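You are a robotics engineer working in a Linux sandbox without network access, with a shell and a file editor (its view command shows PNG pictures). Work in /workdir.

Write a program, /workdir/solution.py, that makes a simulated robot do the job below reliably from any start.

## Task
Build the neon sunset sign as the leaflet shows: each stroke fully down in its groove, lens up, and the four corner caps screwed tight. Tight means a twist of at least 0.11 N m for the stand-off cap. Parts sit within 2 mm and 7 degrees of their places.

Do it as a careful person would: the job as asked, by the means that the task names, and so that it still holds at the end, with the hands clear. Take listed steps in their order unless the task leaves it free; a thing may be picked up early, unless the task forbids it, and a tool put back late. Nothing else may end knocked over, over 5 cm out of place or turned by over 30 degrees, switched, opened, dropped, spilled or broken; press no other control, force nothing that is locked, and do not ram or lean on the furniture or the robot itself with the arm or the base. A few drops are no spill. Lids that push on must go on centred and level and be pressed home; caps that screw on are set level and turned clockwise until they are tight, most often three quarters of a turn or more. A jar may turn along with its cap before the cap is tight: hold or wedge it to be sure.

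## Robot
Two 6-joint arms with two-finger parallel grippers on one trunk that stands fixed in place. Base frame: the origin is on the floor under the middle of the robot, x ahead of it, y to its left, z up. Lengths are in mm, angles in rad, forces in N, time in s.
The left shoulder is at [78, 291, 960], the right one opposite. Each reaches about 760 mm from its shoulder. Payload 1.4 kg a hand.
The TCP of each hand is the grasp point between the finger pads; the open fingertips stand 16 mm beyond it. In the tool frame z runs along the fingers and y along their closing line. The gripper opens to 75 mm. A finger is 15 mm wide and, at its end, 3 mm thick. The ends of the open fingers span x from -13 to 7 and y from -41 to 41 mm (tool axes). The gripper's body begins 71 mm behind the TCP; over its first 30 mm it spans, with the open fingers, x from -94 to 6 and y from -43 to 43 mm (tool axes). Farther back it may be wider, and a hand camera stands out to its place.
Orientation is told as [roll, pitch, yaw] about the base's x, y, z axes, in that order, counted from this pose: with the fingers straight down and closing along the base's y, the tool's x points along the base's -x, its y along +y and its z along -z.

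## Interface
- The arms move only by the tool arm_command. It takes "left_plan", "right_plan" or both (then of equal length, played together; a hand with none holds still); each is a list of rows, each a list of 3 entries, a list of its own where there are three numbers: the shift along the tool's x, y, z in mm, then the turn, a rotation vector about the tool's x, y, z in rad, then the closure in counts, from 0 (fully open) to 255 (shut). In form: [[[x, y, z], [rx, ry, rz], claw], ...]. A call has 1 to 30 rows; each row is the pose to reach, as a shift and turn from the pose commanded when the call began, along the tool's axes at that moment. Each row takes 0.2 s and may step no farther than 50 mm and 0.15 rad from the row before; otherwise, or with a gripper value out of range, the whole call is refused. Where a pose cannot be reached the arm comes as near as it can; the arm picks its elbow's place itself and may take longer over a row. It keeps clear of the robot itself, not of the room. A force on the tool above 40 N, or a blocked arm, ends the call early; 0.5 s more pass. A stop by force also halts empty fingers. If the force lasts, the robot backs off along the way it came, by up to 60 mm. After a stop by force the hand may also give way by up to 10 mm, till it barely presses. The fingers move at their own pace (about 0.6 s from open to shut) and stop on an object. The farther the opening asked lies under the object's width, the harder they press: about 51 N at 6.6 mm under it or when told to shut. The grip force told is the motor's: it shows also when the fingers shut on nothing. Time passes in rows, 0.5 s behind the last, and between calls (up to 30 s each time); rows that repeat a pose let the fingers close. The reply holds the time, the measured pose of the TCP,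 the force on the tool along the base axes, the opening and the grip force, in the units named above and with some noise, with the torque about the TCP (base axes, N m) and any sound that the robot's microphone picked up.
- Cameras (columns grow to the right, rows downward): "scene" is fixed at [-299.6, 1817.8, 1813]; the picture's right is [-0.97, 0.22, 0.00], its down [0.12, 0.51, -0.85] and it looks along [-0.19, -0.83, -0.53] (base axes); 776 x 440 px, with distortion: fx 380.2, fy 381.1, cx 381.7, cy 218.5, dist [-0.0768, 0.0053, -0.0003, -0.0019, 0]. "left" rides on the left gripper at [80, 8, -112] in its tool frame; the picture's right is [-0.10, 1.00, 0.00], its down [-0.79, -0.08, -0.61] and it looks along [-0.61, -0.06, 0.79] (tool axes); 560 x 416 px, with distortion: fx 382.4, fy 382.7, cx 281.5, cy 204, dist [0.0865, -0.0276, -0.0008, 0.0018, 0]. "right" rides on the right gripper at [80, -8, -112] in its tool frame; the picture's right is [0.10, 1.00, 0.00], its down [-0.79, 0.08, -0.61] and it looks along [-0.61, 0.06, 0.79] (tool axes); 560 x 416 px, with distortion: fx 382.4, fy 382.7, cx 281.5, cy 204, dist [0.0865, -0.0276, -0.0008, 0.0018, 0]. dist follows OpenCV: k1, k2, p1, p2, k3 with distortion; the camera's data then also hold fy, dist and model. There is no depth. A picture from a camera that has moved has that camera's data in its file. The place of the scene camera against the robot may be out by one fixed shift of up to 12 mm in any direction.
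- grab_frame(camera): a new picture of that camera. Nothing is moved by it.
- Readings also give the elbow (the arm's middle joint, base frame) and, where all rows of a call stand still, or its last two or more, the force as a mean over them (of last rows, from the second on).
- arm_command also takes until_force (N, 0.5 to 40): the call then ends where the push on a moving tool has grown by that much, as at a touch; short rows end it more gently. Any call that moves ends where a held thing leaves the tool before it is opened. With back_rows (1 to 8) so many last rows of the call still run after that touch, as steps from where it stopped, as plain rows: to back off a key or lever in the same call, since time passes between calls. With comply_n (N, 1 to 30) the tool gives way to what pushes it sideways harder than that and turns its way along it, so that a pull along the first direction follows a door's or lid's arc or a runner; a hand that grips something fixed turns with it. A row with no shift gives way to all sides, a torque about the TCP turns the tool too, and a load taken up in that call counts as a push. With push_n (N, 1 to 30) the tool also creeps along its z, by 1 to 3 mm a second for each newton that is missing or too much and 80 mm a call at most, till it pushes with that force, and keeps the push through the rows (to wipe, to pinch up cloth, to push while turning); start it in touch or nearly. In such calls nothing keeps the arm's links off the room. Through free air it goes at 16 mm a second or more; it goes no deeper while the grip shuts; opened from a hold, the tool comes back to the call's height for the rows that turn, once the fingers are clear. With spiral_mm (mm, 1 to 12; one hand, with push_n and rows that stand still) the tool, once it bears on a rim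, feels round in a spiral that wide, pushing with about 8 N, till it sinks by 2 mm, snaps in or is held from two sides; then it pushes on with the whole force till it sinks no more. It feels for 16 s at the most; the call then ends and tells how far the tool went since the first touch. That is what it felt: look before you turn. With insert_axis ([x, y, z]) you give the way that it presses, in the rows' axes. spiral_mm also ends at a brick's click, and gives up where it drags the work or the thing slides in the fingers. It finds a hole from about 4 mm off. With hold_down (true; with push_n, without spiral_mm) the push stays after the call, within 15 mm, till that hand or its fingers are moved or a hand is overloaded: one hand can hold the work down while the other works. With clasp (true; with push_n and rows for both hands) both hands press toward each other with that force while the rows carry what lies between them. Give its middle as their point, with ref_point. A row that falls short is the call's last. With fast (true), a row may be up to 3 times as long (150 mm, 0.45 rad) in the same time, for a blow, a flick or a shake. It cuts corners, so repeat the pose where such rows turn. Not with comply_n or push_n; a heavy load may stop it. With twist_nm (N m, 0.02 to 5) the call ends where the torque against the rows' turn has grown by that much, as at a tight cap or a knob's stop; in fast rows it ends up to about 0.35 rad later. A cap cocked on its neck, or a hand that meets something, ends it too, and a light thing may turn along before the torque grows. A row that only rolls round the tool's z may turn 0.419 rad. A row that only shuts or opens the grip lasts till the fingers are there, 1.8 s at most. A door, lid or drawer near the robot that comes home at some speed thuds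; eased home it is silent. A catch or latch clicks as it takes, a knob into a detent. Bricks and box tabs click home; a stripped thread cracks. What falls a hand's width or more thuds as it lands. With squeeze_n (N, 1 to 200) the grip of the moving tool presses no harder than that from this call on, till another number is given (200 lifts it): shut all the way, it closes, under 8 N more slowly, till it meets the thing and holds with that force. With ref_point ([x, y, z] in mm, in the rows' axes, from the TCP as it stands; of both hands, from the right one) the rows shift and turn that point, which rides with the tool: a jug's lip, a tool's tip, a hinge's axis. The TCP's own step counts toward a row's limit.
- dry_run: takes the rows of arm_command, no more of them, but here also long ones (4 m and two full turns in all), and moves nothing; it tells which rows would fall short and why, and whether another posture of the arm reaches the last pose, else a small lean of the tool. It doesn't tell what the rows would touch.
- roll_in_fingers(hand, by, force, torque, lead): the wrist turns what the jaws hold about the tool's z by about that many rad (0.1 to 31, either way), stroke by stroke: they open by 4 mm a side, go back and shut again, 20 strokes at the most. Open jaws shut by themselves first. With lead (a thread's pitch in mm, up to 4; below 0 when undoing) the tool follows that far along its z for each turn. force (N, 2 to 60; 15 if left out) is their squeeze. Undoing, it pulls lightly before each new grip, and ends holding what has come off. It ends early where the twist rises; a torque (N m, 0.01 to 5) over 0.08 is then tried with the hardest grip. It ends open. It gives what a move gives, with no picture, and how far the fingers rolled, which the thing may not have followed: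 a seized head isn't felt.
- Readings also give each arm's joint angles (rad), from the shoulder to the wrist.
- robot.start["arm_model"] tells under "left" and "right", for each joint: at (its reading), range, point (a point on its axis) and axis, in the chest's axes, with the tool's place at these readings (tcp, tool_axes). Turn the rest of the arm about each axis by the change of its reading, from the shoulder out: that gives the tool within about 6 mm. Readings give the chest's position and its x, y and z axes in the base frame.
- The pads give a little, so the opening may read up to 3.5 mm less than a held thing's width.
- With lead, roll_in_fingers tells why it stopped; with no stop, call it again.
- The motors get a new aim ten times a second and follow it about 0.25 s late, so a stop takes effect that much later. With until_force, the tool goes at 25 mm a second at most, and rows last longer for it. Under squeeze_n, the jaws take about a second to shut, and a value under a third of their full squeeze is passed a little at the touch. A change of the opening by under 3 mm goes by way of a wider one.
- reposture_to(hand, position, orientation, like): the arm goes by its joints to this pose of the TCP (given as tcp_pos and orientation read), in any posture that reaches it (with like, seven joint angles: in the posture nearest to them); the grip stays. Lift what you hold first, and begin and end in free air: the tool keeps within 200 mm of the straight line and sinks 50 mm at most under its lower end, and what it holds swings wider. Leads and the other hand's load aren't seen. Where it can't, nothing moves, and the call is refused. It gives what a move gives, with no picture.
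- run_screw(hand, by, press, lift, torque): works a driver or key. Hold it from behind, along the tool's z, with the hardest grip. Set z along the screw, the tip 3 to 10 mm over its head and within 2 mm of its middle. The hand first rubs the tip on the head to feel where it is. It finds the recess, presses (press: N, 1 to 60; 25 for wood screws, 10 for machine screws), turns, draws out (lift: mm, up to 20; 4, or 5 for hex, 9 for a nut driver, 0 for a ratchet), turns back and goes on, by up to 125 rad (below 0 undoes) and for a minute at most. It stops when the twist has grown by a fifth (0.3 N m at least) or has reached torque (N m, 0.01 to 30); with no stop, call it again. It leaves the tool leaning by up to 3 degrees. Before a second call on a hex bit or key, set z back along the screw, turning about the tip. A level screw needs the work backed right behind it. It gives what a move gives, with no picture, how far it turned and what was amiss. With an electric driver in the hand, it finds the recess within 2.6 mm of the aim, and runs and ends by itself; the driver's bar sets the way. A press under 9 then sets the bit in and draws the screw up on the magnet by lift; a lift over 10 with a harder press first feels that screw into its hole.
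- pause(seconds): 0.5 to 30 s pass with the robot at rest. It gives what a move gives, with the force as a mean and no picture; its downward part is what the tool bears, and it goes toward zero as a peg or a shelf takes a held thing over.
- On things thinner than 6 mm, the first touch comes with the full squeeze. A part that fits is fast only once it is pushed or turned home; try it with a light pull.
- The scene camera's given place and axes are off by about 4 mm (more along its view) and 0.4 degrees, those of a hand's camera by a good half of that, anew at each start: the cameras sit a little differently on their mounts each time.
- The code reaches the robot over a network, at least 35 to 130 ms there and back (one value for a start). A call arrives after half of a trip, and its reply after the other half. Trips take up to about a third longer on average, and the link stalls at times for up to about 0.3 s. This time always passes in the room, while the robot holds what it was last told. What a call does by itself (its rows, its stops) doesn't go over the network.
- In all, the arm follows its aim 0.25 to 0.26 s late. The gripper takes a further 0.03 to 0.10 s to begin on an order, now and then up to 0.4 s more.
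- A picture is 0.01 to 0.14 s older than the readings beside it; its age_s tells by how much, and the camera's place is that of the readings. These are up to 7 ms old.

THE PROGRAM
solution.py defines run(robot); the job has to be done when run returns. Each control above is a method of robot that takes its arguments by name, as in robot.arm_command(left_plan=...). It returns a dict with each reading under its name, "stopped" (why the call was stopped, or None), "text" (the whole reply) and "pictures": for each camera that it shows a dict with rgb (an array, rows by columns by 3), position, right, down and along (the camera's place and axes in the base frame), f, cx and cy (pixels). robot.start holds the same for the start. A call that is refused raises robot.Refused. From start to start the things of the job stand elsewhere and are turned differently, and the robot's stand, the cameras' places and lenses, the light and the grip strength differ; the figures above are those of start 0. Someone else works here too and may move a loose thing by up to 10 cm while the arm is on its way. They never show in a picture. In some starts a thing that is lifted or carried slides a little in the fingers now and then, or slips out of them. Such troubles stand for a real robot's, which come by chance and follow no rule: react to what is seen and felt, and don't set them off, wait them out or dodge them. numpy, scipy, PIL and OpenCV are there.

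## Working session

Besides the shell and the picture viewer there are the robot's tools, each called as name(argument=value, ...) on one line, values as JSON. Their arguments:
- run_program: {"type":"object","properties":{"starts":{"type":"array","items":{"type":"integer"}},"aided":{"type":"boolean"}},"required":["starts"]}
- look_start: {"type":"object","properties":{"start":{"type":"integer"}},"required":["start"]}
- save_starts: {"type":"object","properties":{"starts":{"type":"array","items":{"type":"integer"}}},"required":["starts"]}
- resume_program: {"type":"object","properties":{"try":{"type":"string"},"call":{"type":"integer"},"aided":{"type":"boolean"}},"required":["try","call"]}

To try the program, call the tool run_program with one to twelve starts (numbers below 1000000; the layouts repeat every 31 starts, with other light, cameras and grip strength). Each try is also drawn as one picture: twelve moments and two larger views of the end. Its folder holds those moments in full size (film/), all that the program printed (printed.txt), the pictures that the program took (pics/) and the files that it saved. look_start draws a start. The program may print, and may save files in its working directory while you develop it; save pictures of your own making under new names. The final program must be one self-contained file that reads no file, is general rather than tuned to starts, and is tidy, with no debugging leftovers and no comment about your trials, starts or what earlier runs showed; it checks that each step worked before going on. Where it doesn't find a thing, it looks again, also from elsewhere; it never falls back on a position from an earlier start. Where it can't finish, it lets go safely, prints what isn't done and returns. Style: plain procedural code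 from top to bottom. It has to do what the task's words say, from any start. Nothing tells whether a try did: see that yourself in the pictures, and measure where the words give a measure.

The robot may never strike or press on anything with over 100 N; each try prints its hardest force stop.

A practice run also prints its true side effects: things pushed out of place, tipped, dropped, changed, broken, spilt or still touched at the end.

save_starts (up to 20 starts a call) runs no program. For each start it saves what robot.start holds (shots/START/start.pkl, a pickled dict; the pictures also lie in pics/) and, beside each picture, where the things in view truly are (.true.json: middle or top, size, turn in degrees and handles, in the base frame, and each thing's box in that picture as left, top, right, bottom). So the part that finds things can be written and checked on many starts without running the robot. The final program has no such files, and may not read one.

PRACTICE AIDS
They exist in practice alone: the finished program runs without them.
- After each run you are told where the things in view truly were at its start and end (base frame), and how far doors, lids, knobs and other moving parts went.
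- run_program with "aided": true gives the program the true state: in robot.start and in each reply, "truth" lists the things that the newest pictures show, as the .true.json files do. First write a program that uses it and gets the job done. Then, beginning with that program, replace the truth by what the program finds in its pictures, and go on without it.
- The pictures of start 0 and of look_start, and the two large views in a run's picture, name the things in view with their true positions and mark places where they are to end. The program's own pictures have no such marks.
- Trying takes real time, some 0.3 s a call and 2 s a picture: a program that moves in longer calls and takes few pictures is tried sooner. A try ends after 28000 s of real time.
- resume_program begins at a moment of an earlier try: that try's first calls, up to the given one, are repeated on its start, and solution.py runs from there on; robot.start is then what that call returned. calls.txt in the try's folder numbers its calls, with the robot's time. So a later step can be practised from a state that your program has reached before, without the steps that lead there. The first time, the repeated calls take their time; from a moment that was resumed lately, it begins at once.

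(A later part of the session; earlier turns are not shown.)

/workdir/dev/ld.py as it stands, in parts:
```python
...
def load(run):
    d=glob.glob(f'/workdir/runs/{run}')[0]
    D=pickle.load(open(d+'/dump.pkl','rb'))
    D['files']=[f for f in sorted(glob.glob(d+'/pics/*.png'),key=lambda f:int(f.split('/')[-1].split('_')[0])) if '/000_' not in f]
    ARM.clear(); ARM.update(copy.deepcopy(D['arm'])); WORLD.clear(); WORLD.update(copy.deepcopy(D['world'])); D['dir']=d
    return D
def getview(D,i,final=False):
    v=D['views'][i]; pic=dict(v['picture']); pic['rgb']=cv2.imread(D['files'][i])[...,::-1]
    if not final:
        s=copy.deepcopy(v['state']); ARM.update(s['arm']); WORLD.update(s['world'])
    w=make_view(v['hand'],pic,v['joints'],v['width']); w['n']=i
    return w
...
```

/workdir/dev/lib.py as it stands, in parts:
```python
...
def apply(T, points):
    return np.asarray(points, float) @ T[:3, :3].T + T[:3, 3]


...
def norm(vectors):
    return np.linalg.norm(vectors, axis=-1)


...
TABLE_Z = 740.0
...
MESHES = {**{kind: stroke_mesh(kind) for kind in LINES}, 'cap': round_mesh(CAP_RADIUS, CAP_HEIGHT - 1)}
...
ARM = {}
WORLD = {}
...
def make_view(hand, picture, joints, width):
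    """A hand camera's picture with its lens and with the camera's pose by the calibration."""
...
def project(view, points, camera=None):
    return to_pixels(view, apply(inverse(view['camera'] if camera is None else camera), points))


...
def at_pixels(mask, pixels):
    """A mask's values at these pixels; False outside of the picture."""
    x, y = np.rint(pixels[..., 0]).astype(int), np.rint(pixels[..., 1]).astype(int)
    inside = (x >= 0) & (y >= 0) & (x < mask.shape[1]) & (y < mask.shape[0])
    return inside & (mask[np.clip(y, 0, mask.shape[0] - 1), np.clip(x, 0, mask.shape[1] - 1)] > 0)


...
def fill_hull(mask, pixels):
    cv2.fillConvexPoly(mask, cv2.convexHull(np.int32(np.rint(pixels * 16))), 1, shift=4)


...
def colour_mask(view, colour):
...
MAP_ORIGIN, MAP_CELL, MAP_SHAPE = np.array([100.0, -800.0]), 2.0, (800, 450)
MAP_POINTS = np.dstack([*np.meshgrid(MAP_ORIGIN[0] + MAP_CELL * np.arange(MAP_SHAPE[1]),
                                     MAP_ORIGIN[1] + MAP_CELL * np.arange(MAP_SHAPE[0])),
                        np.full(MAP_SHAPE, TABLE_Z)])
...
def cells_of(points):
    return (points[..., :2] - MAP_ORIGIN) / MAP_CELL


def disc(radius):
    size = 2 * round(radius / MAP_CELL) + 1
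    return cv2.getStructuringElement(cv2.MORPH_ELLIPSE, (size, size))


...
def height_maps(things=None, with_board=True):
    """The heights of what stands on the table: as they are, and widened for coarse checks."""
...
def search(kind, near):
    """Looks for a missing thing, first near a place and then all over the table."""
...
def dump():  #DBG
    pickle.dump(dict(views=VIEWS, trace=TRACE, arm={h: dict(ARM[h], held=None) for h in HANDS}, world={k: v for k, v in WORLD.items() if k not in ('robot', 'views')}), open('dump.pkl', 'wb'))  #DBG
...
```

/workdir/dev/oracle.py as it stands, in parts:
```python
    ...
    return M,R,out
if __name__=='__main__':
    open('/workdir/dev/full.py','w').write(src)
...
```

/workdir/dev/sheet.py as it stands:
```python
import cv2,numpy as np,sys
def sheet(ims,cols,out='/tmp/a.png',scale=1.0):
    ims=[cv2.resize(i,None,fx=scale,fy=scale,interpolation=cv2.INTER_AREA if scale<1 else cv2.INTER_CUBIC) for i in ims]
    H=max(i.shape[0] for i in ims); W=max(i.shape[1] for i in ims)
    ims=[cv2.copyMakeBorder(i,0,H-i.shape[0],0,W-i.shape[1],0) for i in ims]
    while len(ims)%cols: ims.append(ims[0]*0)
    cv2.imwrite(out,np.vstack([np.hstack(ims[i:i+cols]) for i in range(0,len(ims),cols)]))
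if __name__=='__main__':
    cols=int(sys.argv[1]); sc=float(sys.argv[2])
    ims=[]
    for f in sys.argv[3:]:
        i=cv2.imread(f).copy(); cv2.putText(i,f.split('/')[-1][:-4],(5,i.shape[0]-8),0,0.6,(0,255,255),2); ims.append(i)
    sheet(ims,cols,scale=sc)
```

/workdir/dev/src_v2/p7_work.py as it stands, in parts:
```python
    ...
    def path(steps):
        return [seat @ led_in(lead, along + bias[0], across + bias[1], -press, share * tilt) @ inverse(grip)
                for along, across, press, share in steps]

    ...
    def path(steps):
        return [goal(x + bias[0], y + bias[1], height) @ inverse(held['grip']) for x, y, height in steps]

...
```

run_program(starts=[43,57,74,50,33,44], aided=true)

```text
start 43: the program ran to its end; ended at 1023 s after 633 calls; force stops 0; side effects: none; picture: runs/028_start43/film.png
truly, at the start (base frame, mm): grooved backboard middle [590.0, -66.0, 760.0], turned -92.0 degrees; neon sun middle [471.0, 408.0, 748.0], turned -9.0 degrees; neon ray middle [395.0, 261.0, 748.0], turned 15.0 degrees; neon ray middle [485.0, -440.0, 748.0], turned 142.0 degrees; neon hull middle [545.0, -308.0, 748.0], turned 126.0 degrees; neon mainsail middle [773.0, 195.0, 748.0], turned 35.0 degrees; neon jib middle [419.0, -289.0, 748.0], turned 81.0 degrees; long neon wave middle [392.0, 130.0, 748.0], turned 111.0 degrees; long neon wave middle [514.0, -396.0, 748.0], turned 0.0 degrees; long neon wave middle [486.0, 271.0, 748.0], turned -6.0 degrees; short neon wave middle [416.0, -473.0, 748.0], turned -177.0 degrees; short neon wave middle [661.0, 337.0, 748.0], turned 144.0 degrees; neon gull middle [443.0, -377.0, 748.0], turned -100.0 degrees; neon gull middle [486.0, 196.0, 748.0], turned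 41.0 degrees; stand-off cap middle [382.0, -385.0, 747.0], turned 117.0 degrees; stand-off cap middle [617.0, -378.0, 747.0], turned -3.0 degrees
truly, at the end (base frame, mm): grooved backboard middle [473.0, 52.0, 760.0], turned -95.0 degrees; neon sun middle [471.0, 408.0, 748.0], turned -9.0 degrees; neon ray middle [383.0, 513.0, 748.0], turned 79.0 degrees; neon ray middle [558.0, 438.0, 744.0], turned -3.0 degrees; neon ray middle [758.0, -145.0, 748.0], turned -156.0 degrees; neon hull middle [545.0, -308.0, 748.0], turned 126.0 degrees; neon mainsail middle [773.0, 195.0, 748.0], turned 35.0 degrees; neon jib middle [419.0, -289.0, 748.0], turned 81.0 degrees; long neon wave middle [502.0, 344.0, 748.0], turned 159.0 degrees; long neon wave middle [514.0, -396.0, 748.0], turned 0.0 degrees; long neon wave middle [486.0, 271.0, 748.0], turned -6.0 degrees; short neon wave middle [416.0, -473.0, 748.0], turned -177.0 degrees; short neon wave middle [661.0, 337.0, 748.0], turned 144.0 degrees; neon gull middle [405.0, 345.0, 748.0], turned -21.0 degrees; stand-off cap middle [589.0, 196.0, 778.0], turned -117.0 degrees; stand-off cap middle [383.0, 443.0, 747.0], turned -27.0 degrees

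start 57: the program ran to its end; ended at 837 s after 492 calls; force stops 0; side effects: none; picture: runs/028_start57/film.png
truly, at the start (base frame, mm): grooved backboard middle [529.0, 55.0, 760.0], turned -89.0 degrees; neon sun middle [773.0, 262.0, 748.0], turned -26.0 degrees; neon ray middle [591.0, 272.0, 748.0], turned 6.0 degrees; neon ray middle [323.0, -293.0, 748.0], turned 40.0 degrees; neon ray middle [685.0, 130.0, 748.0], turned 127.0 degrees; neon hull middle [666.0, -193.0, 748.0], turned -97.0 degrees; neon mainsail middle [680.0, 455.0, 748.0], turned 11.0 degrees; neon jib middle [591.0, -262.0, 748.0], turned 70.0 degrees; long neon wave middle [408.0, 425.0, 748.0], turned -100.0 degrees; long neon wave middle [351.0, -216.0, 748.0], turned 93.0 degrees; long neon wave middle [584.0, 479.0, 748.0], turned 81.0 degrees; short neon wave middle [563.0, -202.0, 748.0], turned 167.0 degrees; short neon wave middle [318.0, 355.0, 748.0], turned 105.0 degrees; neon gull middle [437.0, -215.0, 748.0], turned -7.0 degrees; neon gull middle [361.0, -59.0, 748.0], turned -81.0 degrees; stand-off cap middle [480.0, 370.0, 747.0], turned -76.0 degrees
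truly, at the end (base frame, mm): grooved backboard middle [426.0, 3.0, 760.0], turned -89.0 degrees; neon sun middle [773.0, 262.0, 748.0], turned -26.0 degrees; neon ray middle [545.0, 366.0, 748.0], turned 148.0 degrees; neon ray middle [591.0, 272.0, 748.0], turned 6.0 degrees; neon ray middle [685.0, 130.0, 748.0], turned 127.0 degrees; neon hull middle [666.0, -193.0, 748.0], turned -97.0 degrees; neon mainsail middle [680.0, 455.0, 748.0], turned 11.0 degrees; long neon wave middle [408.0, 425.0, 748.0], turned -100.0 degrees; long neon wave middle [464.0, -375.0, 748.0], turned 163.0 degrees; long neon wave middle [584.0, 479.0, 748.0], turned 81.0 degrees; short neon wave middle [318.0, 355.0, 748.0], turned 105.0 degrees; neon gull middle [377.0, 508.0, 748.0], turned 44.0 degrees; stand-off cap middle [458.0, 294.0, 747.0], turned -93.0 degrees; stand-off cap middle [531.0, -149.0, 778.0], turned 4.0 degrees; stand-off cap middle [386.0, 316.0, 747.0], turned -57.0 degrees; stand-off cap middle [527.0, 157.0, 778.0], turned -150.0 degrees

start 74: the program ran to its end; ended at 1120 s after 703 calls; force stops 0; side effects: sunset swell on the floor; picture: runs/028_start74/film.png
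truly, at the start (base frame, mm): grooved backboard middle [590.0, -66.0, 760.0], turned -92.0 degrees; neon sun middle [471.0, 408.0, 748.0], turned -9.0 degrees; neon ray middle [395.0, 261.0, 748.0], turned 15.0 degrees; neon ray middle [668.0, 140.0, 748.0], turned -65.0 degrees; neon ray middle [485.0, -440.0, 748.0], turned 142.0 degrees; neon ray middle [616.0, -278.0, 748.0], turned -83.0 degrees; neon hull middle [545.0, -308.0, 748.0], turned 126.0 degrees; neon mainsail middle [773.0, 195.0, 748.0], turned 35.0 degrees; neon jib middle [419.0, -289.0, 748.0], turned 81.0 degrees; long neon wave middle [392.0, 130.0, 748.0], turned 111.0 degrees; long neon wave middle [514.0, -396.0, 748.0], turned 0.0 degrees; long neon wave middle [486.0, 271.0, 748.0], turned -6.0 degrees; short neon wave middle [416.0, -473.0, 748.0], turned -177.0 degrees; neon gull middle [443.0, -377.0, 748.0], turned -100.0 degrees; neon gull middle [486.0, 196.0, 748.0], turned 41.0 degrees; stand-off cap middle [426.0, -114.0, 747.0], turned 49.0 degrees
truly, at the end (base frame, mm): grooved backboard middle [484.0, 64.0, 760.0], turned -92.0 degrees; neon sun middle [471.0, 408.0, 748.0], turned -9.0 degrees; neon ray middle [383.0, 513.0, 748.0], turned 79.0 degrees; neon hull middle [545.0, -308.0, 748.0], turned 126.0 degrees; neon mainsail middle [773.0, 195.0, 748.0], turned 35.0 degrees; neon jib middle [419.0, -289.0, 748.0], turned 81.0 degrees; long neon wave middle [358.0, 333.0, 7.0], turned -86.0 degrees; long neon wave middle [514.0, -396.0, 748.0], turned 0.0 degrees; long neon wave middle [525.0, 319.0, 748.0], turned -1.0 degrees; short neon wave middle [416.0, -473.0, 748.0], turned -177.0 degrees; short neon wave middle [661.0, 337.0, 748.0], turned 144.0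 degrees; neon gull middle [406.0, 345.0, 748.0], turned -22.0 degrees; stand-off cap middle [581.0, -93.0, 778.0], turned 16.0 degrees; stand-off cap middle [386.0, 442.0, 747.0], turned 70.0 degrees; stand-off cap middle [593.0, 213.0, 778.0], turned -154.0 degrees; leaflet middle [916.0, -119.0, 873.0], turned -91.0 degrees

start 50: the program ran to its end; ended at 1165 s after 722 calls; force stops 0; side effects: none; picture: runs/028_start50/film.png
truly, at the start (base frame, mm): grooved backboard middle [535.0, -59.0, 760.0], turned -179.0 degrees; neon sun middle [610.0, 417.0, 748.0], turned -34.0 degrees; neon ray middle [432.0, 369.0, 748.0], turned -3.0 degrees; neon ray middle [339.0, 464.0, 748.0], turned 57.0 degrees; neon ray middle [328.0, -416.0, 748.0], turned -131.0 degrees; neon ray middle [414.0, -415.0, 748.0], turned -1.0 degrees; neon hull middle [669.0, -386.0, 748.0], turned -98.0 degrees; neon mainsail middle [632.0, 125.0, 748.0], turned 8.0 degrees; neon jib middle [567.0, -355.0, 748.0], turned 115.0 degrees; long neon wave middle [520.0, 176.0, 748.0], turned -119.0 degrees; long neon wave middle [479.0, -375.0, 748.0], turned 90.0 degrees; long neon wave middle [399.0, 280.0, 748.0], turned 18.0 degrees; short neon wave middle [422.0, -246.0, 748.0], turned 75.0 degrees; short neon wave middle [568.0, 299.0, 748.0], turned -85.0 degrees; neon gull middle [363.0, -280.0, 748.0], turned 22.0 degrees; neon gull middle [378.0, 203.0, 748.0], turned -159.0 degrees
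truly, at the end (base frame, mm): grooved backboard middle [485.0, -207.0, 760.0], turned 127.0 degrees; neon sun middle [610.0, 417.0, 748.0], turned -34.0 degrees; neon ray middle [432.0, 369.0, 748.0], turned -3.0 degrees; neon ray middle [339.0, 464.0, 748.0], turned 57.0 degrees; neon hull middle [669.0, -386.0, 748.0], turned -98.0 degrees; neon mainsail middle [632.0, 125.0, 748.0], turned 8.0 degrees; neon jib middle [347.0, -346.0, 748.0], turned 80.0 degrees; long neon wave middle [520.0, 176.0, 748.0], turned -119.0 degrees; long neon wave middle [444.0, 181.0, 748.0], turned -140.0 degrees; long neon wave middle [399.0, 280.0, 748.0], turned 18.0 degrees; short neon wave middle [323.0, 130.0, 748.0], turned 81.0 degrees; short neon wave middle [568.0, 299.0, 748.0], turned -85.0 degrees; neon gull middle [378.0, 203.0, 748.0], turned -159.0 degrees; stand-off cap middle [494.0, -391.0, 778.0], turned 130.0 degrees; stand-off cap middle [416.0, -369.0, 747.0], turned -141.0 degrees; folded teal t-shirt middle [522.0, 647.0, 771.0], turned -89.0 degrees

start 33: the program ran to its end; ended at 743 s after 459 calls; force stops 0; side effects: none; picture: runs/028_start33/film.png
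truly, at the start (base frame, mm): grooved backboard middle [480.0, -7.0, 760.0], turned -92.0 degrees; neon sun middle [314.0, 185.0, 748.0], turned -86.0 degrees; neon ray middle [435.0, 376.0, 748.0], turned 179.0 degrees; neon ray middle [539.0, -297.0, 748.0], turned 102.0 degrees; neon ray middle [353.0, -337.0, 748.0], turned 99.0 degrees; neon ray middle [686.0, -319.0, 748.0], turned -156.0 degrees; neon hull middle [558.0, -360.0, 748.0], turned 4.0 degrees; neon mainsail middle [581.0, 398.0, 748.0], turned -48.0 degrees; neon jib middle [276.0, -67.0, 748.0], turned -13.0 degrees; long neon wave middle [606.0, 289.0, 748.0], turned -169.0 degrees; long neon wave middle [446.0, -320.0, 748.0], turned 166.0 degrees; long neon wave middle [335.0, 424.0, 748.0], turned -41.0 degrees; short neon wave middle [361.0, -408.0, 748.0], turned 26.0 degrees; short neon wave middle [246.0, 405.0, 748.0], turned 94.0 degrees; neon gull middle [308.0, -278.0, 748.0], turned 22.0 degrees; neon gull middle [577.0, 216.0, 748.0], turned -58.0 degrees
truly, at the end (base frame, mm): grooved backboard middle [445.0, -19.0, 760.0], turned -83.0 degrees; neon sun middle [446.0, 456.0, 748.0], turned -17.0 degrees; neon ray middle [435.0, 376.0, 748.0], turned 179.0 degrees; neon ray middle [539.0, -297.0, 748.0], turned 102.0 degrees; neon ray middle [353.0, -337.0, 748.0], turned 99.0 degrees; neon ray middle [686.0, -319.0, 748.0], turned -156.0 degrees; neon hull middle [558.0, -360.0, 748.0], turned 4.0 degrees; neon mainsail middle [581.0, 398.0, 748.0], turned -48.0 degrees; neon jib middle [400.0, 285.0, 748.0], turned -59.0 degrees; long neon wave middle [606.0, 289.0, 748.0], turned -169.0 degrees; long neon wave middle [446.0, -320.0, 748.0], turned 166.0 degrees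; long neon wave middle [335.0, 424.0, 748.0], turned -41.0 degrees; short neon wave middle [361.0, -408.0, 748.0], turned 26.0 degrees; short neon wave middle [246.0, 405.0, 748.0], turned 94.0 degrees; neon gull middle [308.0, -278.0, 748.0], turned 22.0 degrees; neon gull middle [577.0, 216.0, 748.0], turned -58.0 degrees

start 44: the program ran to its end; ended at 723 s after 407 calls; force stops 0; side effects: none; picture: runs/028_start44/film.png
truly, at the start (base frame, mm): grooved backboard middle [404.0, -128.0, 760.0], turned -86.0 degrees; neon sun middle [489.0, 142.0, 748.0], turned -172.0 degrees; neon ray middle [275.0, 204.0, 748.0], turned 14.0 degrees; neon ray middle [607.0, 79.0, 748.0], turned -125.0 degrees; neon ray middle [235.0, -431.0, 748.0], turned 46.0 degrees; neon ray middle [398.0, -427.0, 748.0], turned 47.0 degrees; neon ray middle [599.0, -259.0, 748.0], turned -73.0 degrees; neon hull middle [723.0, -414.0, 748.0], turned -160.0 degrees; neon mainsail middle [582.0, 229.0, 748.0], turned -95.0 degrees; neon jib middle [353.0, -357.0, 748.0], turned -3.0 degrees; long neon wave middle [297.0, 335.0, 748.0], turned 109.0 degrees; long neon wave middle [297.0, -485.0, 748.0], turned -69.0 degrees; long neon wave middle [476.0, 255.0, 748.0], turned -75.0 degrees; short neon wave middle [592.0, -484.0, 748.0], turned -26.0 degrees; short neon wave middle [290.0, 99.0, 748.0], turned -89.0 degrees; neon gull middle [613.0, -363.0, 748.0], turned 69.0 degrees
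truly, at the end (base frame, mm): grooved backboard middle [402.0, -128.0, 760.0], turned -86.0 degrees; neon sun middle [489.0, 142.0, 748.0], turned -172.0 degrees; neon ray middle [607.0, 79.0, 748.0], turned -125.0 degrees; neon ray middle [235.0, -431.0, 748.0], turned 46.0 degrees; neon ray middle [398.0, -427.0, 748.0], turned 47.0 degrees; neon ray middle [599.0, -259.0, 748.0], turned -73.0 degrees; neon hull middle [723.0, -414.0, 748.0], turned -160.0 degrees; neon mainsail middle [582.0, 229.0, 748.0], turned -95.0 degrees; neon jib middle [353.0, -357.0, 748.0], turned -3.0 degrees; long neon wave middle [297.0, 335.0, 748.0], turned 109.0 degrees; long neon wave middle [297.0, -485.0, 748.0], turned -69.0 degrees; long neon wave middle [476.0, 255.0, 748.0], turned -75.0 degrees; short neon wave middle [592.0, -484.0, 748.0], turned -26.0 degrees; neon gull middle [613.0, -363.0, 748.0], turned 69.0 degrees; neon gull middle [620.0, 135.0, 748.0], turned 87.0 degrees; stand-off cap middle [496.0, 31.0, 778.0], turned -38.0 degrees
```

```bash
cd /workdir/runs; for d in 028_*; do echo "== $d: $(grep -h -A16 'PLAN cap' $d/log.txt | grep 'PLAN cap\|closed' | awk '/PLAN/{match($0,/tilt., [0-9]+/); t=substr($0,RSTART+7,RLENGTH-7); next} /closed/{printf "%s%s ", t, ($5<10?"EMPTY":"")}')"; grep "TURNING" $d/log.txt | cut -d' ' -f4-; grep "TURN " $d/log.txt | python3 -c "
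import sys,re,numpy as np
o=[]
for l in sys.stdin:
    m=re.search(r'TURN (\w+) (\S+) (\S+) \[(.*)\] (\S+)',l); o.append(m.group(1)[0]+'%.0f'%np.linalg.norm(eval('['+m.group(4)+']'))+('!' if float(m.group(5))<15 else ''))
print(' '.join(o))"; done; grep -n "AWAY\|DROPPED\|DOWN\|ARRANGE\|PULL\|SEARCH\|TEXT" 028_start74/log.txt | cut -c1-170 | head -40; cat /tmp/or0.txt /tmp/or1.txt | sort -n | cut -c1-60
```

```text
== 028_start33: 50 50 46 50 50 15 15 
TURNING 3 right [15.0, 104.0] 3.12
TURNING 2 left [8.0, 144.0] 2.15
T3 T1 T2 T1 T1 T1 T1 T1 T1 T4 T2 T2 T3 F1 F2 T3 T2 T2 T4 T3 T2 T4 T3 T2 T4 F2 F2
== 028_start43: 50 50 46 50 50 22 29 
TURNING 2 left [22.0, 96.0] 5.59
TURNING 3 right [29.0, 88.0] 5.77
T5 T1 T2 T3 T2 T1 T1 T1 T2 T2 T1 T1 T1 T1 T2 F2 F4 T4 T2 T1 T2 T3 T2 T1 T1 T2 T1 T2 T1 T1 T2 T1 T1 F1 F2
== 028_start44: 50 50 46 50 50 22 15 
TURNING 3 right [8.0, 144.0] 2.1
TURNING 2 left [15.0, 136.0] 2.8
T2 T2 T3 T3 T2 T2 T2 T4 T5 T3 F2 F3 T1 T1 T0 T1 T3 T2 T2 T2 T2 T2 F1 F1
== 028_start50: 50 50 46 50 50 41 41 8 
TURNING 0 right [46.0, 68.0] 8.0
TURNING 2 right [8.0, 148.0] 2.03
T2 T0 T2 T3 T4 T4 T4 T5 T4 T4 T4 T6 T4 T5 T6 T5 T6 T6 T7 T5 T6 F2 F2 T3 T3 T2 T2 T2 T3 T2 T3 T3 F4 F2
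== 028_start57: 50 50 46 50 50 15 15 
TURNING 2 left [15.0, 128.0] 3.76
TURNING 3 right [15.0, 144.0] 2.68
T2 T2 T1 T1 T2 T1 T2 T1 T1 T2 T1 F2 F2 T2 T2 T1 T1 T2 T3 T1 T2 T1 T0 F1 F1
== 028_start74: 50 50 46 50 50 22 29 
TURNING 2 left [22.0, 92.0] 5.6
TURNING 3 right [35.0, 88.0] 6.66
T1 T2 T2 T2 T3 T1 T1 T2 T1 T3 T1 T3 T2 T2 T3 F5 F4 T2 T3 T2 T2 T2 T1 T2 T1 T2 T2 T2 T2 T2 T3 T3 T3 F1 F3
26:[154 c90 v34] SEARCH cap [631.87, -369.15, 740.0]
34:[175 c103 v38] SEARCH cap [611.14, -442.49, 740.0]
52:[210 c125 v45] DOWN cap [-0.36, -0.17, -0.73]
69:[230 c142 v49] DOWN cap [0.66, 0.75, -1.03]
83:[257 c157 v53] DOWN cap [-2.11, 0.36, -0.73]
100:[285 c175 v57] DOWN cap [-0.52, 0.87, -0.85]
113:[300 c188 v61] DOWN cap [0.23, 1.0, -0.86]
115:[316 c195 v62] ARRANGE [602.74, -55.63] -91.1 [482.74, 79.37] -91.1
116:[316 c195 v62] AWAY ray [677.24, 153.79] [388.0, 520.0]
127:[347 c213 v64] AWAY ray [676.23, 150.0] [388.0, 520.0]
129:[351 c216 v65] SEARCH ray [676.23, 150.0, 739.95]
131:[356 c219 v66] AWAY ray [400.01, 266.27] [388.0, 520.0]
143:[371 c230 v70] DOWN ray [-1.16, -0.74, -1.38]
144:[376 c233 v70] AWAY gull [494.44, 205.97] [412.0, 352.0]
156:[390 c244 v74] DOWN gull [1.12, 0.03, -0.73]
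157:[395 c247 v74] AWAY cap [555.69, 198.71] [388.0, 448.0]
175:[423 c268 v78] DOWN cap [1.33, 0.79, -0.57]
176:[427 c271 v78] AWAY long wave [491.84, 279.03] [532.0, 328.0]
188:[441 c282 v82] DOWN long wave [-1.03, 0.05, -1.38]
189:[446 c285 v82] AWAY long wave [402.43, 136.08] [340.0, 544.0]
201:[464 c297 v86] DOWN long wave [-1.53, -2.28, -1.45]
202:[467 c299 v86] TEXT heard: thud
203:[468 c300 v86] AWAY cap [409.89, 40.36] [436.0, 472.0]
215:[484 c310 v90] DOWN cap [-1.12, -0.76, -0.25]
216:[489 c313 v90] AWAY cap [412.23, -79.0] [412.0, -416.0]
228:[510 c324 v94] DOWN cap [0.71, 0.13, -1.01]
229:[514 c327 v94] AWAY fallen ray [664.5, 144.14] [556.0, 448.0]
243:[539 c344 v98] DOWN fallen ray [-2.15, 0.52, -0.06]
244:[544 c347 v98] PULL 0 left [-49.83, 56.06, 0.0] tilt 8
251:[568 c360 v100] PULL 0 left [-47.31, 58.2, 0.0] tilt 8
258:[588 c372 v102] PULL 3 right [-33.02, 13.68, 0.0] tilt 29
351:[841 c520 v117] TEXT stopped in row 13 (left hand): the torque grew by the amount asked; the commanded pose is now the measured one
357:[850 c528 v118] TEXT stopped in row 3 (left hand): the torque grew by the amount asked; the commanded pose is now the measured one
452:[1096 c683 v133] TEXT stopped in row 5 (right hand): the torque grew by the amount asked; the commanded pose is now the measured one
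458:[1104 c691 v134] TEXT stopped in row 3 (right hand): the torque grew by the amount asked; the commanded pose is now the measured one
0 N 20 picks 27 down 7 away 5 pull 1 rake 0 [] tilts [8, 0, 
1 N 20 picks 26 down 6 away 3 pull 1 rake 0 [] tilts [0, 8, 
2 N 20 picks 25 down 5 away 4 pull 1 rake 0 [] tilts [8, 8, 
3 N 20 picks 27 down 7 away 5 pull 1 rake 0 [] tilts [8, 8, 
4 N 20 picks 23 down 3 away 0 pull 0 rake 0 [] tilts [8, 15,
5 N 20 picks 25 down 5 away 0 pull 0 rake 0 [] tilts [8, 0, 
6 N 20 picks 27 down 7 away 4 pull 1 rake 0 [] tilts [8, 8, 
7 N 20 picks 27 down 7 away 4 pull 1 rake 0 [] tilts [8, 0, 
8 N 20 picks 32 down 12 away 5 pull 1 rake 0 [] tilts [8, 8,
9 N 20 picks 22 down 2 away 2 pull 1 rake 0 [] tilts [8, 8, 
10 N 20 picks 24 down 4 away 3 pull 1 rake 0 [] tilts [8, 0,
11 N 20 picks 27 down 7 away 7 pull 1 rake 0 [] tilts [8, 0,
12 N 20 picks 32 down 12 away 6 pull 1 rake 1 [] tilts [8, 0
13 N 20 picks 26 down 6 away 0 pull 0 rake 0 [] tilts [8, 8,
14 N 20 picks 30 down 10 away 5 pull 1 rake 0 [] tilts [8, 0
15 N 20 picks 26 down 6 away 4 pull 1 rake 0 [] tilts [0, 15
16 N 20 picks 33 down 13 away 7 pull 1 rake 0 [] tilts [0, 0
17 N 20 picks 31 down 11 away 6 pull 1 rake 2 [] tilts [0, 8
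18 N 20 picks 22 down 2 away 0 pull 0 rake 0 [] tilts [8, 0,
19 N 20 picks 38 down 18 away 10 pull 3 rake 2 [] tilts [8, 
20 N 20 picks 30 down 10 away 6 pull 1 rake 0 [] tilts [8, 0
21 N 20 picks 29 down 9 away 5 pull 1 rake 0 [] tilts [0, 0,
22 N 20 picks 23 down 3 away 0 pull 1 rake 0 [] tilts [8, 0,
23 N 20 picks 27 down 7 away 1 pull 1 rake 1 [] tilts [8, 15
24 N 20 picks 28 down 8 away 3 pull 1 rake 0 [] tilts [29, 8
25 N 20 picks 22 down 2 away 0 pull 0 rake 0 [] tilts [8, 8,
26 N 20 picks 34 down 14 away 7 pull 1 rake 1 [] tilts [46, 
27 N 20 picks 28 down 8 away 3 pull 1 rake 0 [] tilts [8, 8,
28 N 20 picks 30 down 10 away 4 pull 1 rake 1 [] tilts [0, 0
29 N 20 picks 29 down 9 away 6 pull 1 rake 0 [] tilts [15, 8
30 N 20 picks 25 down 5 away 0 pull 0 rake 0 [] tilts [0, 0,
```

```bash
cd /workdir/dev; cat src/p6_survey.py; python3 - <<'E'
from ld import *
D=load('028_start74')
v=getview(D,86)
maps=height_maps()
im=np.uint8(np.clip((maps[0]-740)*4,0,255)); im=cv2.cvtColor(im,cv2.COLOR_GRAY2BGR); im[(WORLD['table']>0)&(maps[0]<=740)]=(0,90,0); im[WORLD['unseen']>0]=(0,0,120)
cv2.circle(im,np.rint(cells_of(np.array([340,544.]))).astype(int).tolist(),4,(0,255,255),-1)
m=np.ascontiguousarray(im.transpose(1,0,2)[::-1,::-1])
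a=cv2.imread(D['files'][86]); s=cv2.imread(D['dir']+'/pics/000_scene.png')
out=np.zeros((450+440,800+560,3),np.uint8); out[:450,:800]=m; out[:416,800:]=a
if s is not None: out[450:450+s.shape[0],:s.shape[1]]=s
cv2.imwrite('/tmp/a.png',out)
E
```

```text
# ---------------------------------------------------------------- the survey

# Place, heading and tilt of the left hand for views of the whole table; the right hand mirrors them.
SURVEY = [(228, 335, 975, 60, 10), (228, 280, 945, 40, -10), (228, 445, 945, -20, 0), (228, 335, 945, -40, 0),
          (170, 170, 945, -50, 10), (315, 140, 955, -32, 10), (422, 108, 945, -28, 14), (468, 225, 975, 0, 20),
          (420, 335, 975, 20, 20), (420, 335, 975, 60, 10)]
KIT = {**{kind: sum(groove[0] == kind for groove in GROOVES) for kind in LINES}, 'cap': len(STUDS)}
# Distance, roll, tilt, sideways lean and the place looked at, for the calibration's views of the board.
BOARD_VIEWS = [(280, -85, 25, 0, 0, 40), (200, -45, 15, -15, -40, 60), (200, 0, 35, 0, 30, -40),
               (220, 20, -5, 0, -60, 70), (270, 45, 25, 15, 0, 0), (220, 90, 20, 0, 0, 60), (180, -15, 10, 0, -40, 90)]


def begin(robot):
    WORLD.clear()
    WORLD.update(robot=robot, board=flat_pose(-900, 0, BOARD_Z, 0), filled=set(), capped=set(), tight=set(),
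                 things=[], fixtures=PLATE, searches=0)
    for hand in HANDS:
        ARM[hand] = {'errors': np.zeros(len(ERROR_SPREAD)), 'sights': [], 'claw': 0, 'held': None, 'stop': '',
                     'adrift': False, 'swinging': False, 'wood': np.array([166.0, 138.0, 99.0])}
        if hand in robot.start['pictures']:
            learn_wood(hand, robot.start['pictures'][hand]['rgb'])
    take_readings(robot.start)
    for hand in HANDS:
        ARM[hand]['aim'] = ARM[hand]['read']


def refreshed(view):
    """The view with its camera's pose by the newest calibration."""
    view['camera'] = true_pose(view['hand'], view['joints']) @ true_mount(view['hand'])
    view['free'] = free_of_hand(view)
    return view


def board_known():
    return WORLD['board'][0, 3] > 0


def sight_board(view):
    """Looks for the board in a view, and adds what is seen of it to the calibration."""
    board = WORLD['board']
    if board_known():
        fit = search_board(refreshed(view), board[:2, 3], 60, yaw_of(board) + np.radians(np.arange(-15, 16, 3)))
    else:
        fit = search_board(refreshed(view), (500, 0), 270, np.radians(np.arange(0, 360, 4)))
    if fit and fit['hits'] > (80 if board_known() else 150):
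        if not board_known():
            WORLD['board'] = levelled(view['camera'] @ fit['relative'], BOARD_Z)
        record_board(view, fit)
        calibrate()
    log('board', view['hand'], fit and (fit['hits'], round(fit['share'], 2)), WORLD['board'][:2, 3])  #DBG


def levelled(T, level):
    return flat_pose(T[0, 3], T[1, 3], level, yaw_of(T))


def off_board(view):
    """A test for places on the table that the board doesn't hide in this view."""
    def test(place):
        seen = apply(inverse(WORLD['board']), on_level(view, project(view, place), BOARD_Z)[0])
        return (np.abs(seen[:2]) > BOARD_HALF).any()
    return test


def on_open_table(place):
    cell = np.rint(cells_of(place)).astype(int)
    return at_pixels(WORLD['table'], cell) and not at_pixels(WORLD['fixtures'] > TABLE_Z + 42, cell)


def sightings(views):
    """The loose things in these views; each as a list of its sightings, the best one first."""
    def line_of(fit):
        return apply(fit['pose'], MESHES[fit['kind']].mean(1))[:, :2]

    fits, groups = [], []
    for view in views:
        beside_board = off_board(view)
        for fit in find_things(view, KINDS, where=lambda place: on_open_table(place) and beside_board(place)):
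            fits.append(dict(fit, view=view))
    for fit in sorted(fits, key=lambda fit: -fit['score']):
        same = [group for group in groups if group[0]['kind'] == fit['kind']]
        group = next((group for group in same if norm((group[0]['pose'] - fit['pose'])[:2, 3]) < 22), None)
        if group:
            group.append(fit)
        elif (fit['score'] > 0.5 and len(same) < KIT[fit['kind']]
              and all(norm(line_of(fit)[:, None] - line_of(other)).min() > 9 for other, *_ in groups)):
            groups.append([fit])
    return groups


def survey():
    """Finds the board, calibrates both arms on it, and finds all that lies on the table; False without a board."""
    views = []
    for hand in HANDS:
        park(hand)
    for hand in HANDS:
        for spot in SURVEY:
            travel(hand, mirrored_pose(hand, *spot), SHUT)
            views.append(look(hand))
            if spot[1] < 200:
                sight_board(views[-1])
        for distance, roll, tilt, side, x, y in BOARD_VIEWS if board_known() else []:
            s = SIDE[hand]
            T = view_pose(hand, WORLD['board'][:3, 3] + [x, y * s, 0], distance, roll * s, tilt, side * s)
            if T is not None and travel(hand, T):
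                views.append(look(hand))
                sight_board(views[-1])
        park(hand)
    if not board_known():
        return False
    map_table([refreshed(view) for view in views])
    groups = sightings(views)
    marks = []
    for number, group in enumerate(groups):
        for fit in group:
            if fit['score'] > 0.62 and fit['sight'] > 0.9:
                view, middle = fit['view'], apply(fit['pose'], [0, 0, CAP_HEIGHT if fit['kind'] == 'cap' else 8])
                marks.append({'hand': view['hand'], 'joints': view['joints'], 'thing': number,
                              'line': apply(inverse(view['camera']), middle), 'height': middle[2]})
    calibrate(marks)
    WORLD['things'] = [new_thing(group[0]['kind'], levelled(group[0]['pose'], TABLE_Z)) for group in groups]
    log('things', sorted((g[0]['kind'], g[0]['pose'][:2, 3].round().tolist(), round(float(g[0]['score']), 2), len(g)) for g in groups))  #DBG
    log('errors', *[ARM[h]['errors'] / ERROR_SPREAD for h in HANDS])  #DBG
    return True
```

View /tmp/a.png

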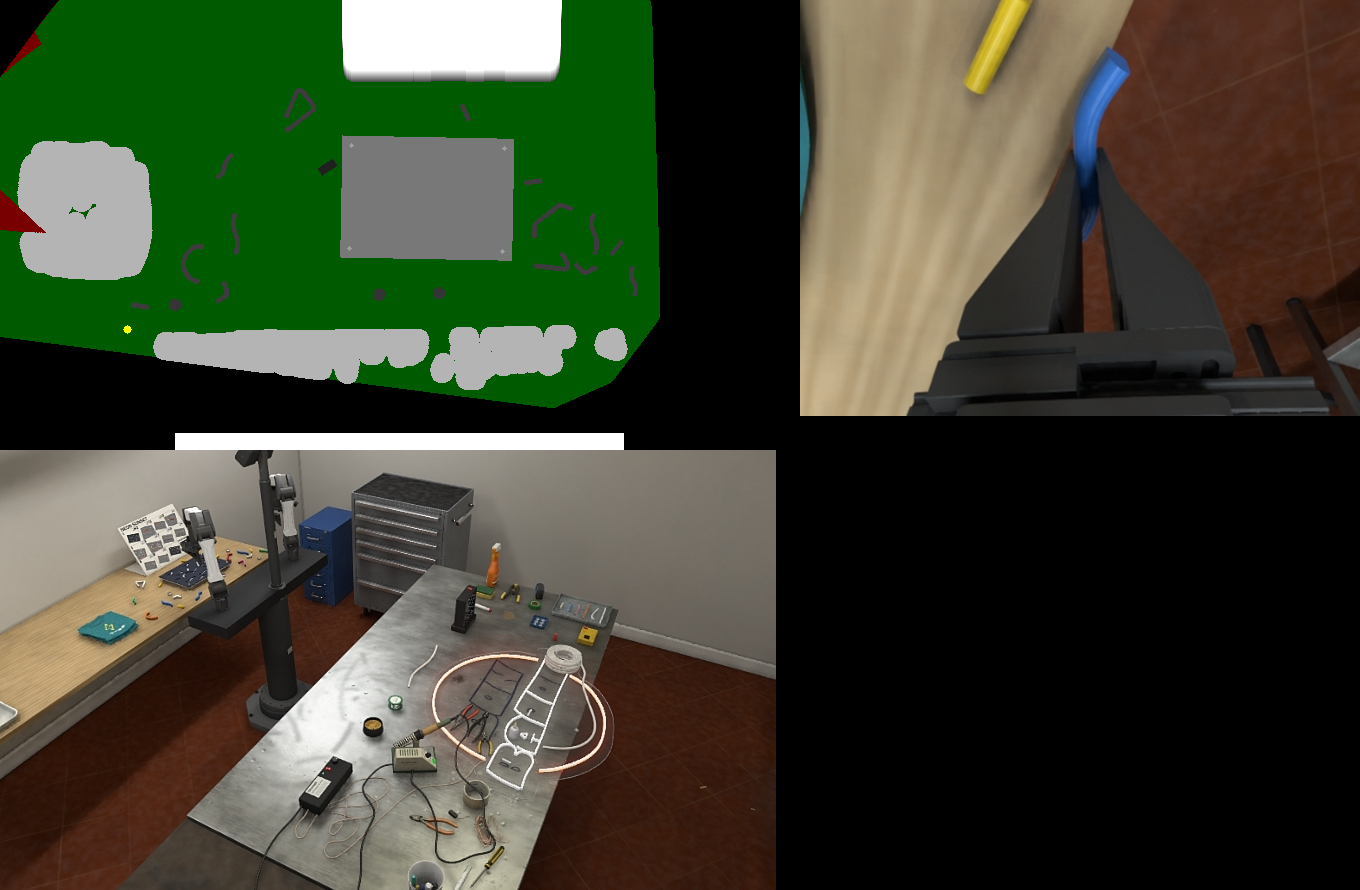

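```bash
cd /workdir/dev; grep -n "def colour_mask" -B32 -A28 src/p3_parts.py src/p2_board.py | cut -d- -f3- | cut -c1-170 | grep -v "^$" | tail -62; ls ../shots | wc -l; python3 - <<'E'
from ld import *
ims=[]
for s in range(31):
    im=cv2.imread(f'/workdir/shots/{s}/pics/000_scene.png'); im=cv2.resize(im,(194,110),interpolation=cv2.INTER_AREA); cv2.putText(im,str(s),(2,12),0,0.45,(0,255,255),1); ims.append(im)
sheet(ims+[ims[0]*0],8,scale=1.0)
E
```

```text
# Each colour's log ratios of red to green and of green to blue, less those of the table's wood.
HUES = [('wood', 0, 0), ('wood', 0.05, 0.1), ('yellow', 0.02, 0.65), ('yellow', 0.07, 1.3),
        ('orange', 0.45, 0.45), ('orange', 0.62, 0.85), ('red', 0.85, -0.2), ('red', 1.1, -0.08),
        ('pink', 0.45, -0.58), ('pink', 0.62, -0.58), ('blue', -0.62, -0.74), ('blue', -0.82, -0.82),
        ('green', -0.85, 0.06), ('green', -1.08, 0.18), ('white', -0.16, -0.26),
        ('other', -0.27, -0.62), ('other', -1.3, -0.4)]
COLOURS = sorted({name for name, *_ in HUES})
def hue_table():
    a, b = np.meshgrid(np.arange(-100, 101) / 50, np.arange(-100, 101) / 50, indexing='ij')
    nearest = np.argmin([np.hypot(a - hue_a, b - hue_b) for _, hue_a, hue_b in HUES], 0)
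    return np.array([COLOURS.index(name) for name, *_ in HUES], np.uint8)[nearest]
HUE_TABLE = hue_table()
def log_ratios(image):
    logs = np.log(image + 2)
    return logs[..., 0] - logs[..., 1], logs[..., 1] - logs[..., 2]
def learn_wood(hand, rgb):
    """Takes the table's colour, as this hand's camera shows it, from a picture with enough of it."""
    image = cv2.blur(rgb.astype(np.float32), (3, 3))
    a, b = log_ratios(image)
    wood = (image[..., 1] > 70) & (a > 0.05) & (a < 0.35) & (b > 0.2) & (b < 0.55)
    if wood.mean() > 0.2:
        ARM[hand]['wood'] = np.median(image[wood], 0)
src/p3_parts.py:40:def colour_mask(view, colour):
    if 'colours' not in view:
        wood = ARM[view['hand']]['wood']
        a, b = (np.clip(np.rint((ratio - own) * 50), -100, 100).astype(int) + 100
                for ratio, own in zip(log_ratios(view['smooth']), log_ratios(wood)))
        bright = view['smooth'].max(2) > 0.3 * wood.max()
        view['colours'] = np.where(bright, HUE_TABLE[a, b], COLOURS.index('other'))
    return np.uint8(view['colours'] == COLOURS.index(colour))
# ---------------------------------------------------------------- outlines
def stroke_creases(mesh):
    """Points on a stroke's mesh edges, their directions, and the normals of the faces beside them."""
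    around = np.roll(mesh, -1, 1) - mesh
    along = np.diff(mesh, axis=0)
    faces = unit(np.cross(around[:-1], along))
    creases = [np.dstack([mesh[:-1] + along / 2, unit(along), faces, np.roll(faces, 1, 1)]).reshape(-1, 12)]
    for end, outward in ((0, -unit(along[0].mean(0))), (-1, unit(along[-1].mean(0)))):
        for corner, edge, face in zip(mesh[end], around[end], faces[end]):
            count = max(1, round(norm(edge) / 1.6))
            creases += [np.r_[corner + edge * (k + 0.5) / count, unit(edge), face, outward] for k in range(count)]
    return np.vstack(creases).reshape(-1, 4, 3)
def cap_creases():
    """The rim of a cap's bright top, in the form of a stroke's creases."""
    angles = np.linspace(0, 2 * math.pi, 40, endpoint=False)
    out = np.c_[np.cos(angles), np.sin(angles), np.zeros(40)]
31
```

View /tmp/a.png

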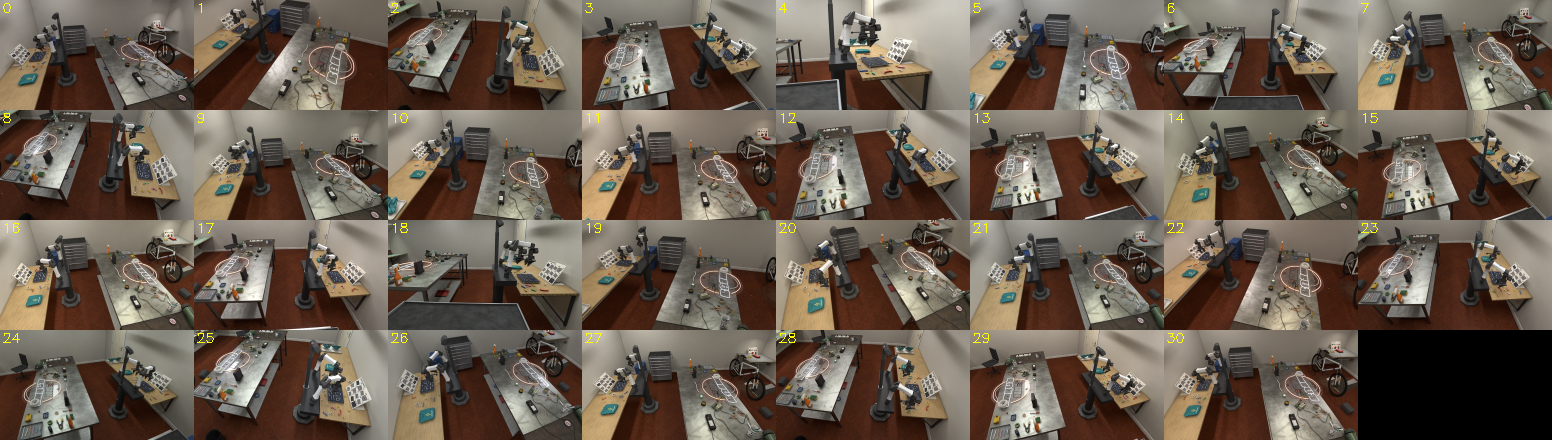

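```bash
cd /workdir/dev; cat > votes.py <<'E'
from ld import *
import os,sys
def votes(run):
    D=load(run)
    n=next((i for i,v in enumerate(D['views']) if v['state']['world'].get('things')),len(D['views']))
    if n<20 or n>40: return None
    st=D['views'][min(n,len(D['views'])-1)]['state']; ARM.update(copy.deepcopy(st['arm'])); WORLD.update(copy.deepcopy(st['world']))
    views=[]
    for i in range(n):
        v=D['views'][i]; pic=dict(v['picture']); pic['rgb']=cv2.imread(D['files'][i])[...,::-1]
        views.append(make_view(v['hand'],pic,v['joints'],v['width']))
    seen, wood = np.zeros((2,) + MAP_SHAPE, np.float32)
    for view in views:
        eye, pixels = view['camera'][:3, 3], project(view, MAP_POINTS)
        shown = at_pixels(view['free'], pixels) & (norm(MAP_POINTS[..., :2] - eye[:2]) < 2.2 * (eye[2] - TABLE_Z))
        shown &= (MAP_POINTS - eye) @ view['camera'][:3, 2] > 0
        seen += shown; wood += shown & at_pixels(colour_mask(view, 'wood'), pixels)
    return dict(seen=seen.astype(np.uint8),wood=wood.astype(np.uint8),board=WORLD['board'],things=[(t['kind'],t['pose']) for t in WORLD['things']])
if __name__=='__main__':
    runs=[os.path.basename(os.path.dirname(f)) for f in sorted(glob.glob('/workdir/runs/*/dump.pkl'))][::-1]
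    seen=set(); todo=[]
    for r in runs:
        s=r.split('start')[1]
        if s not in seen: seen.add(s); todo.append(r)
    k=int(sys.argv[1]); out={}
    for r in todo[k::2]:
        try: v=votes(r)
        except Exception as e: v=None; print(r,'ERR',repr(e)[:80])
        if v: out[r]=v
    pickle.dump(out,open(f'/tmp/votes{k}.pkl','wb')); print(len(out),len(todo))
E
(python3 votes.py 0 & python3 votes.py 1; wait) 2>&1 | tail
```

```text
22 44
22 44
```

```bash
cd /workdir/dev; cat > t2.py <<'E'
from ld import *
V={**pickle.load(open('/tmp/votes0.pkl','rb')),**pickle.load(open('/tmp/votes1.pkl','rb'))}
def old(v):
    bare = cv2.morphologyEx(np.uint8(v['wood'] > 0), cv2.MORPH_OPEN, disc(12)); t=np.zeros(MAP_SHAPE,np.uint8); fill_hull(t,np.argwhere(bare)[:,::-1]); return t
def new(v):
    seen,wood=v['seen'].astype(float),v['wood'].astype(float)
    bare = cv2.morphologyEx(np.uint8(wood > 0.5*seen), cv2.MORPH_OPEN, disc(12))
    n,lab,stats,_=cv2.connectedComponentsWithStats(bare)
    keep=np.nonzero(stats[1:,4]>0.15*stats[1:,4].max())[0]+1
    t=np.zeros(MAP_SHAPE,np.uint8); fill_hull(t,np.argwhere(np.isin(lab,keep))[:,::-1]); return t
ims=[]
for r in sorted(V,key=lambda r:(int(r.split('start')[1])%31,r)):
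    v=V[r]; a,b=old(v),new(v)
    e=lambda t,y:int(100+2*np.argmax(t[int((y+800)/2)])); f=lambda t,x:int(-800+2*np.argmax(t[:,int((x-100)/2)]))
    room=2*cv2.distanceTransform(b,cv2.DIST_L2,5); g=min(at_pixels(room,cells_of(apply(T,MESHES[k].reshape(-1,3)))).min() for k,T in v['things'])
    print(int(r.split('start')[1])%31,r[4:],[e(a,y) for y in (-400,0,400)],f(a,500),'|',[e(b,y) for y in (-400,0,400)],f(b,500),'gap %.0f'%g)
    if r in('028_start74',) or max(abs(e(a,y)-e(b,y)) for y in (-400,0,400))>14 and len(ims)<8:
        im=np.zeros(MAP_SHAPE+(3,),np.uint8); im[...,1]=255*v['wood']/np.maximum(v['seen'],1); im[...,0]=np.minimum(v['seen']*25,150)
        for t,c in((a,(0,0,255)),(b,(255,255,255))): cv2.drawContours(im,cv2.findContours(t,0,2)[0],-1,c,2)
        im=np.ascontiguousarray(im.transpose(1,0,2)[::-1,::-1]); cv2.putText(im,r,(5,30),0,1,(0,0,255),2); ims.append(im)
sheet(ims,3,scale=0.6)
E
python3 t2.py
```

```text
0 start0 [230, 236, 242] -476 | [230, 236, 242] -474 gap 1Traceback (most recent call last):
  File "/workdir/dev/t2.py", line 15, in <module>
    room=2*cv2.distanceTransform(b,cv2.DIST_L2,5); g=min(at_pixels(room,cells_of(apply(T,MESHES[k].reshape(-1,3)))).min() for k,T in v['things'])
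                                                     ~~~^^^^^^^^^^^^^^^^^^^^^^^^^^^^^^^^^^^^^^^^^^^^^^^^^^^^^^^^^^^^^^^^^^^^^^^^^^^^^^^^^^^^^^^^^
ValueError: min() iterable argument is empty
```

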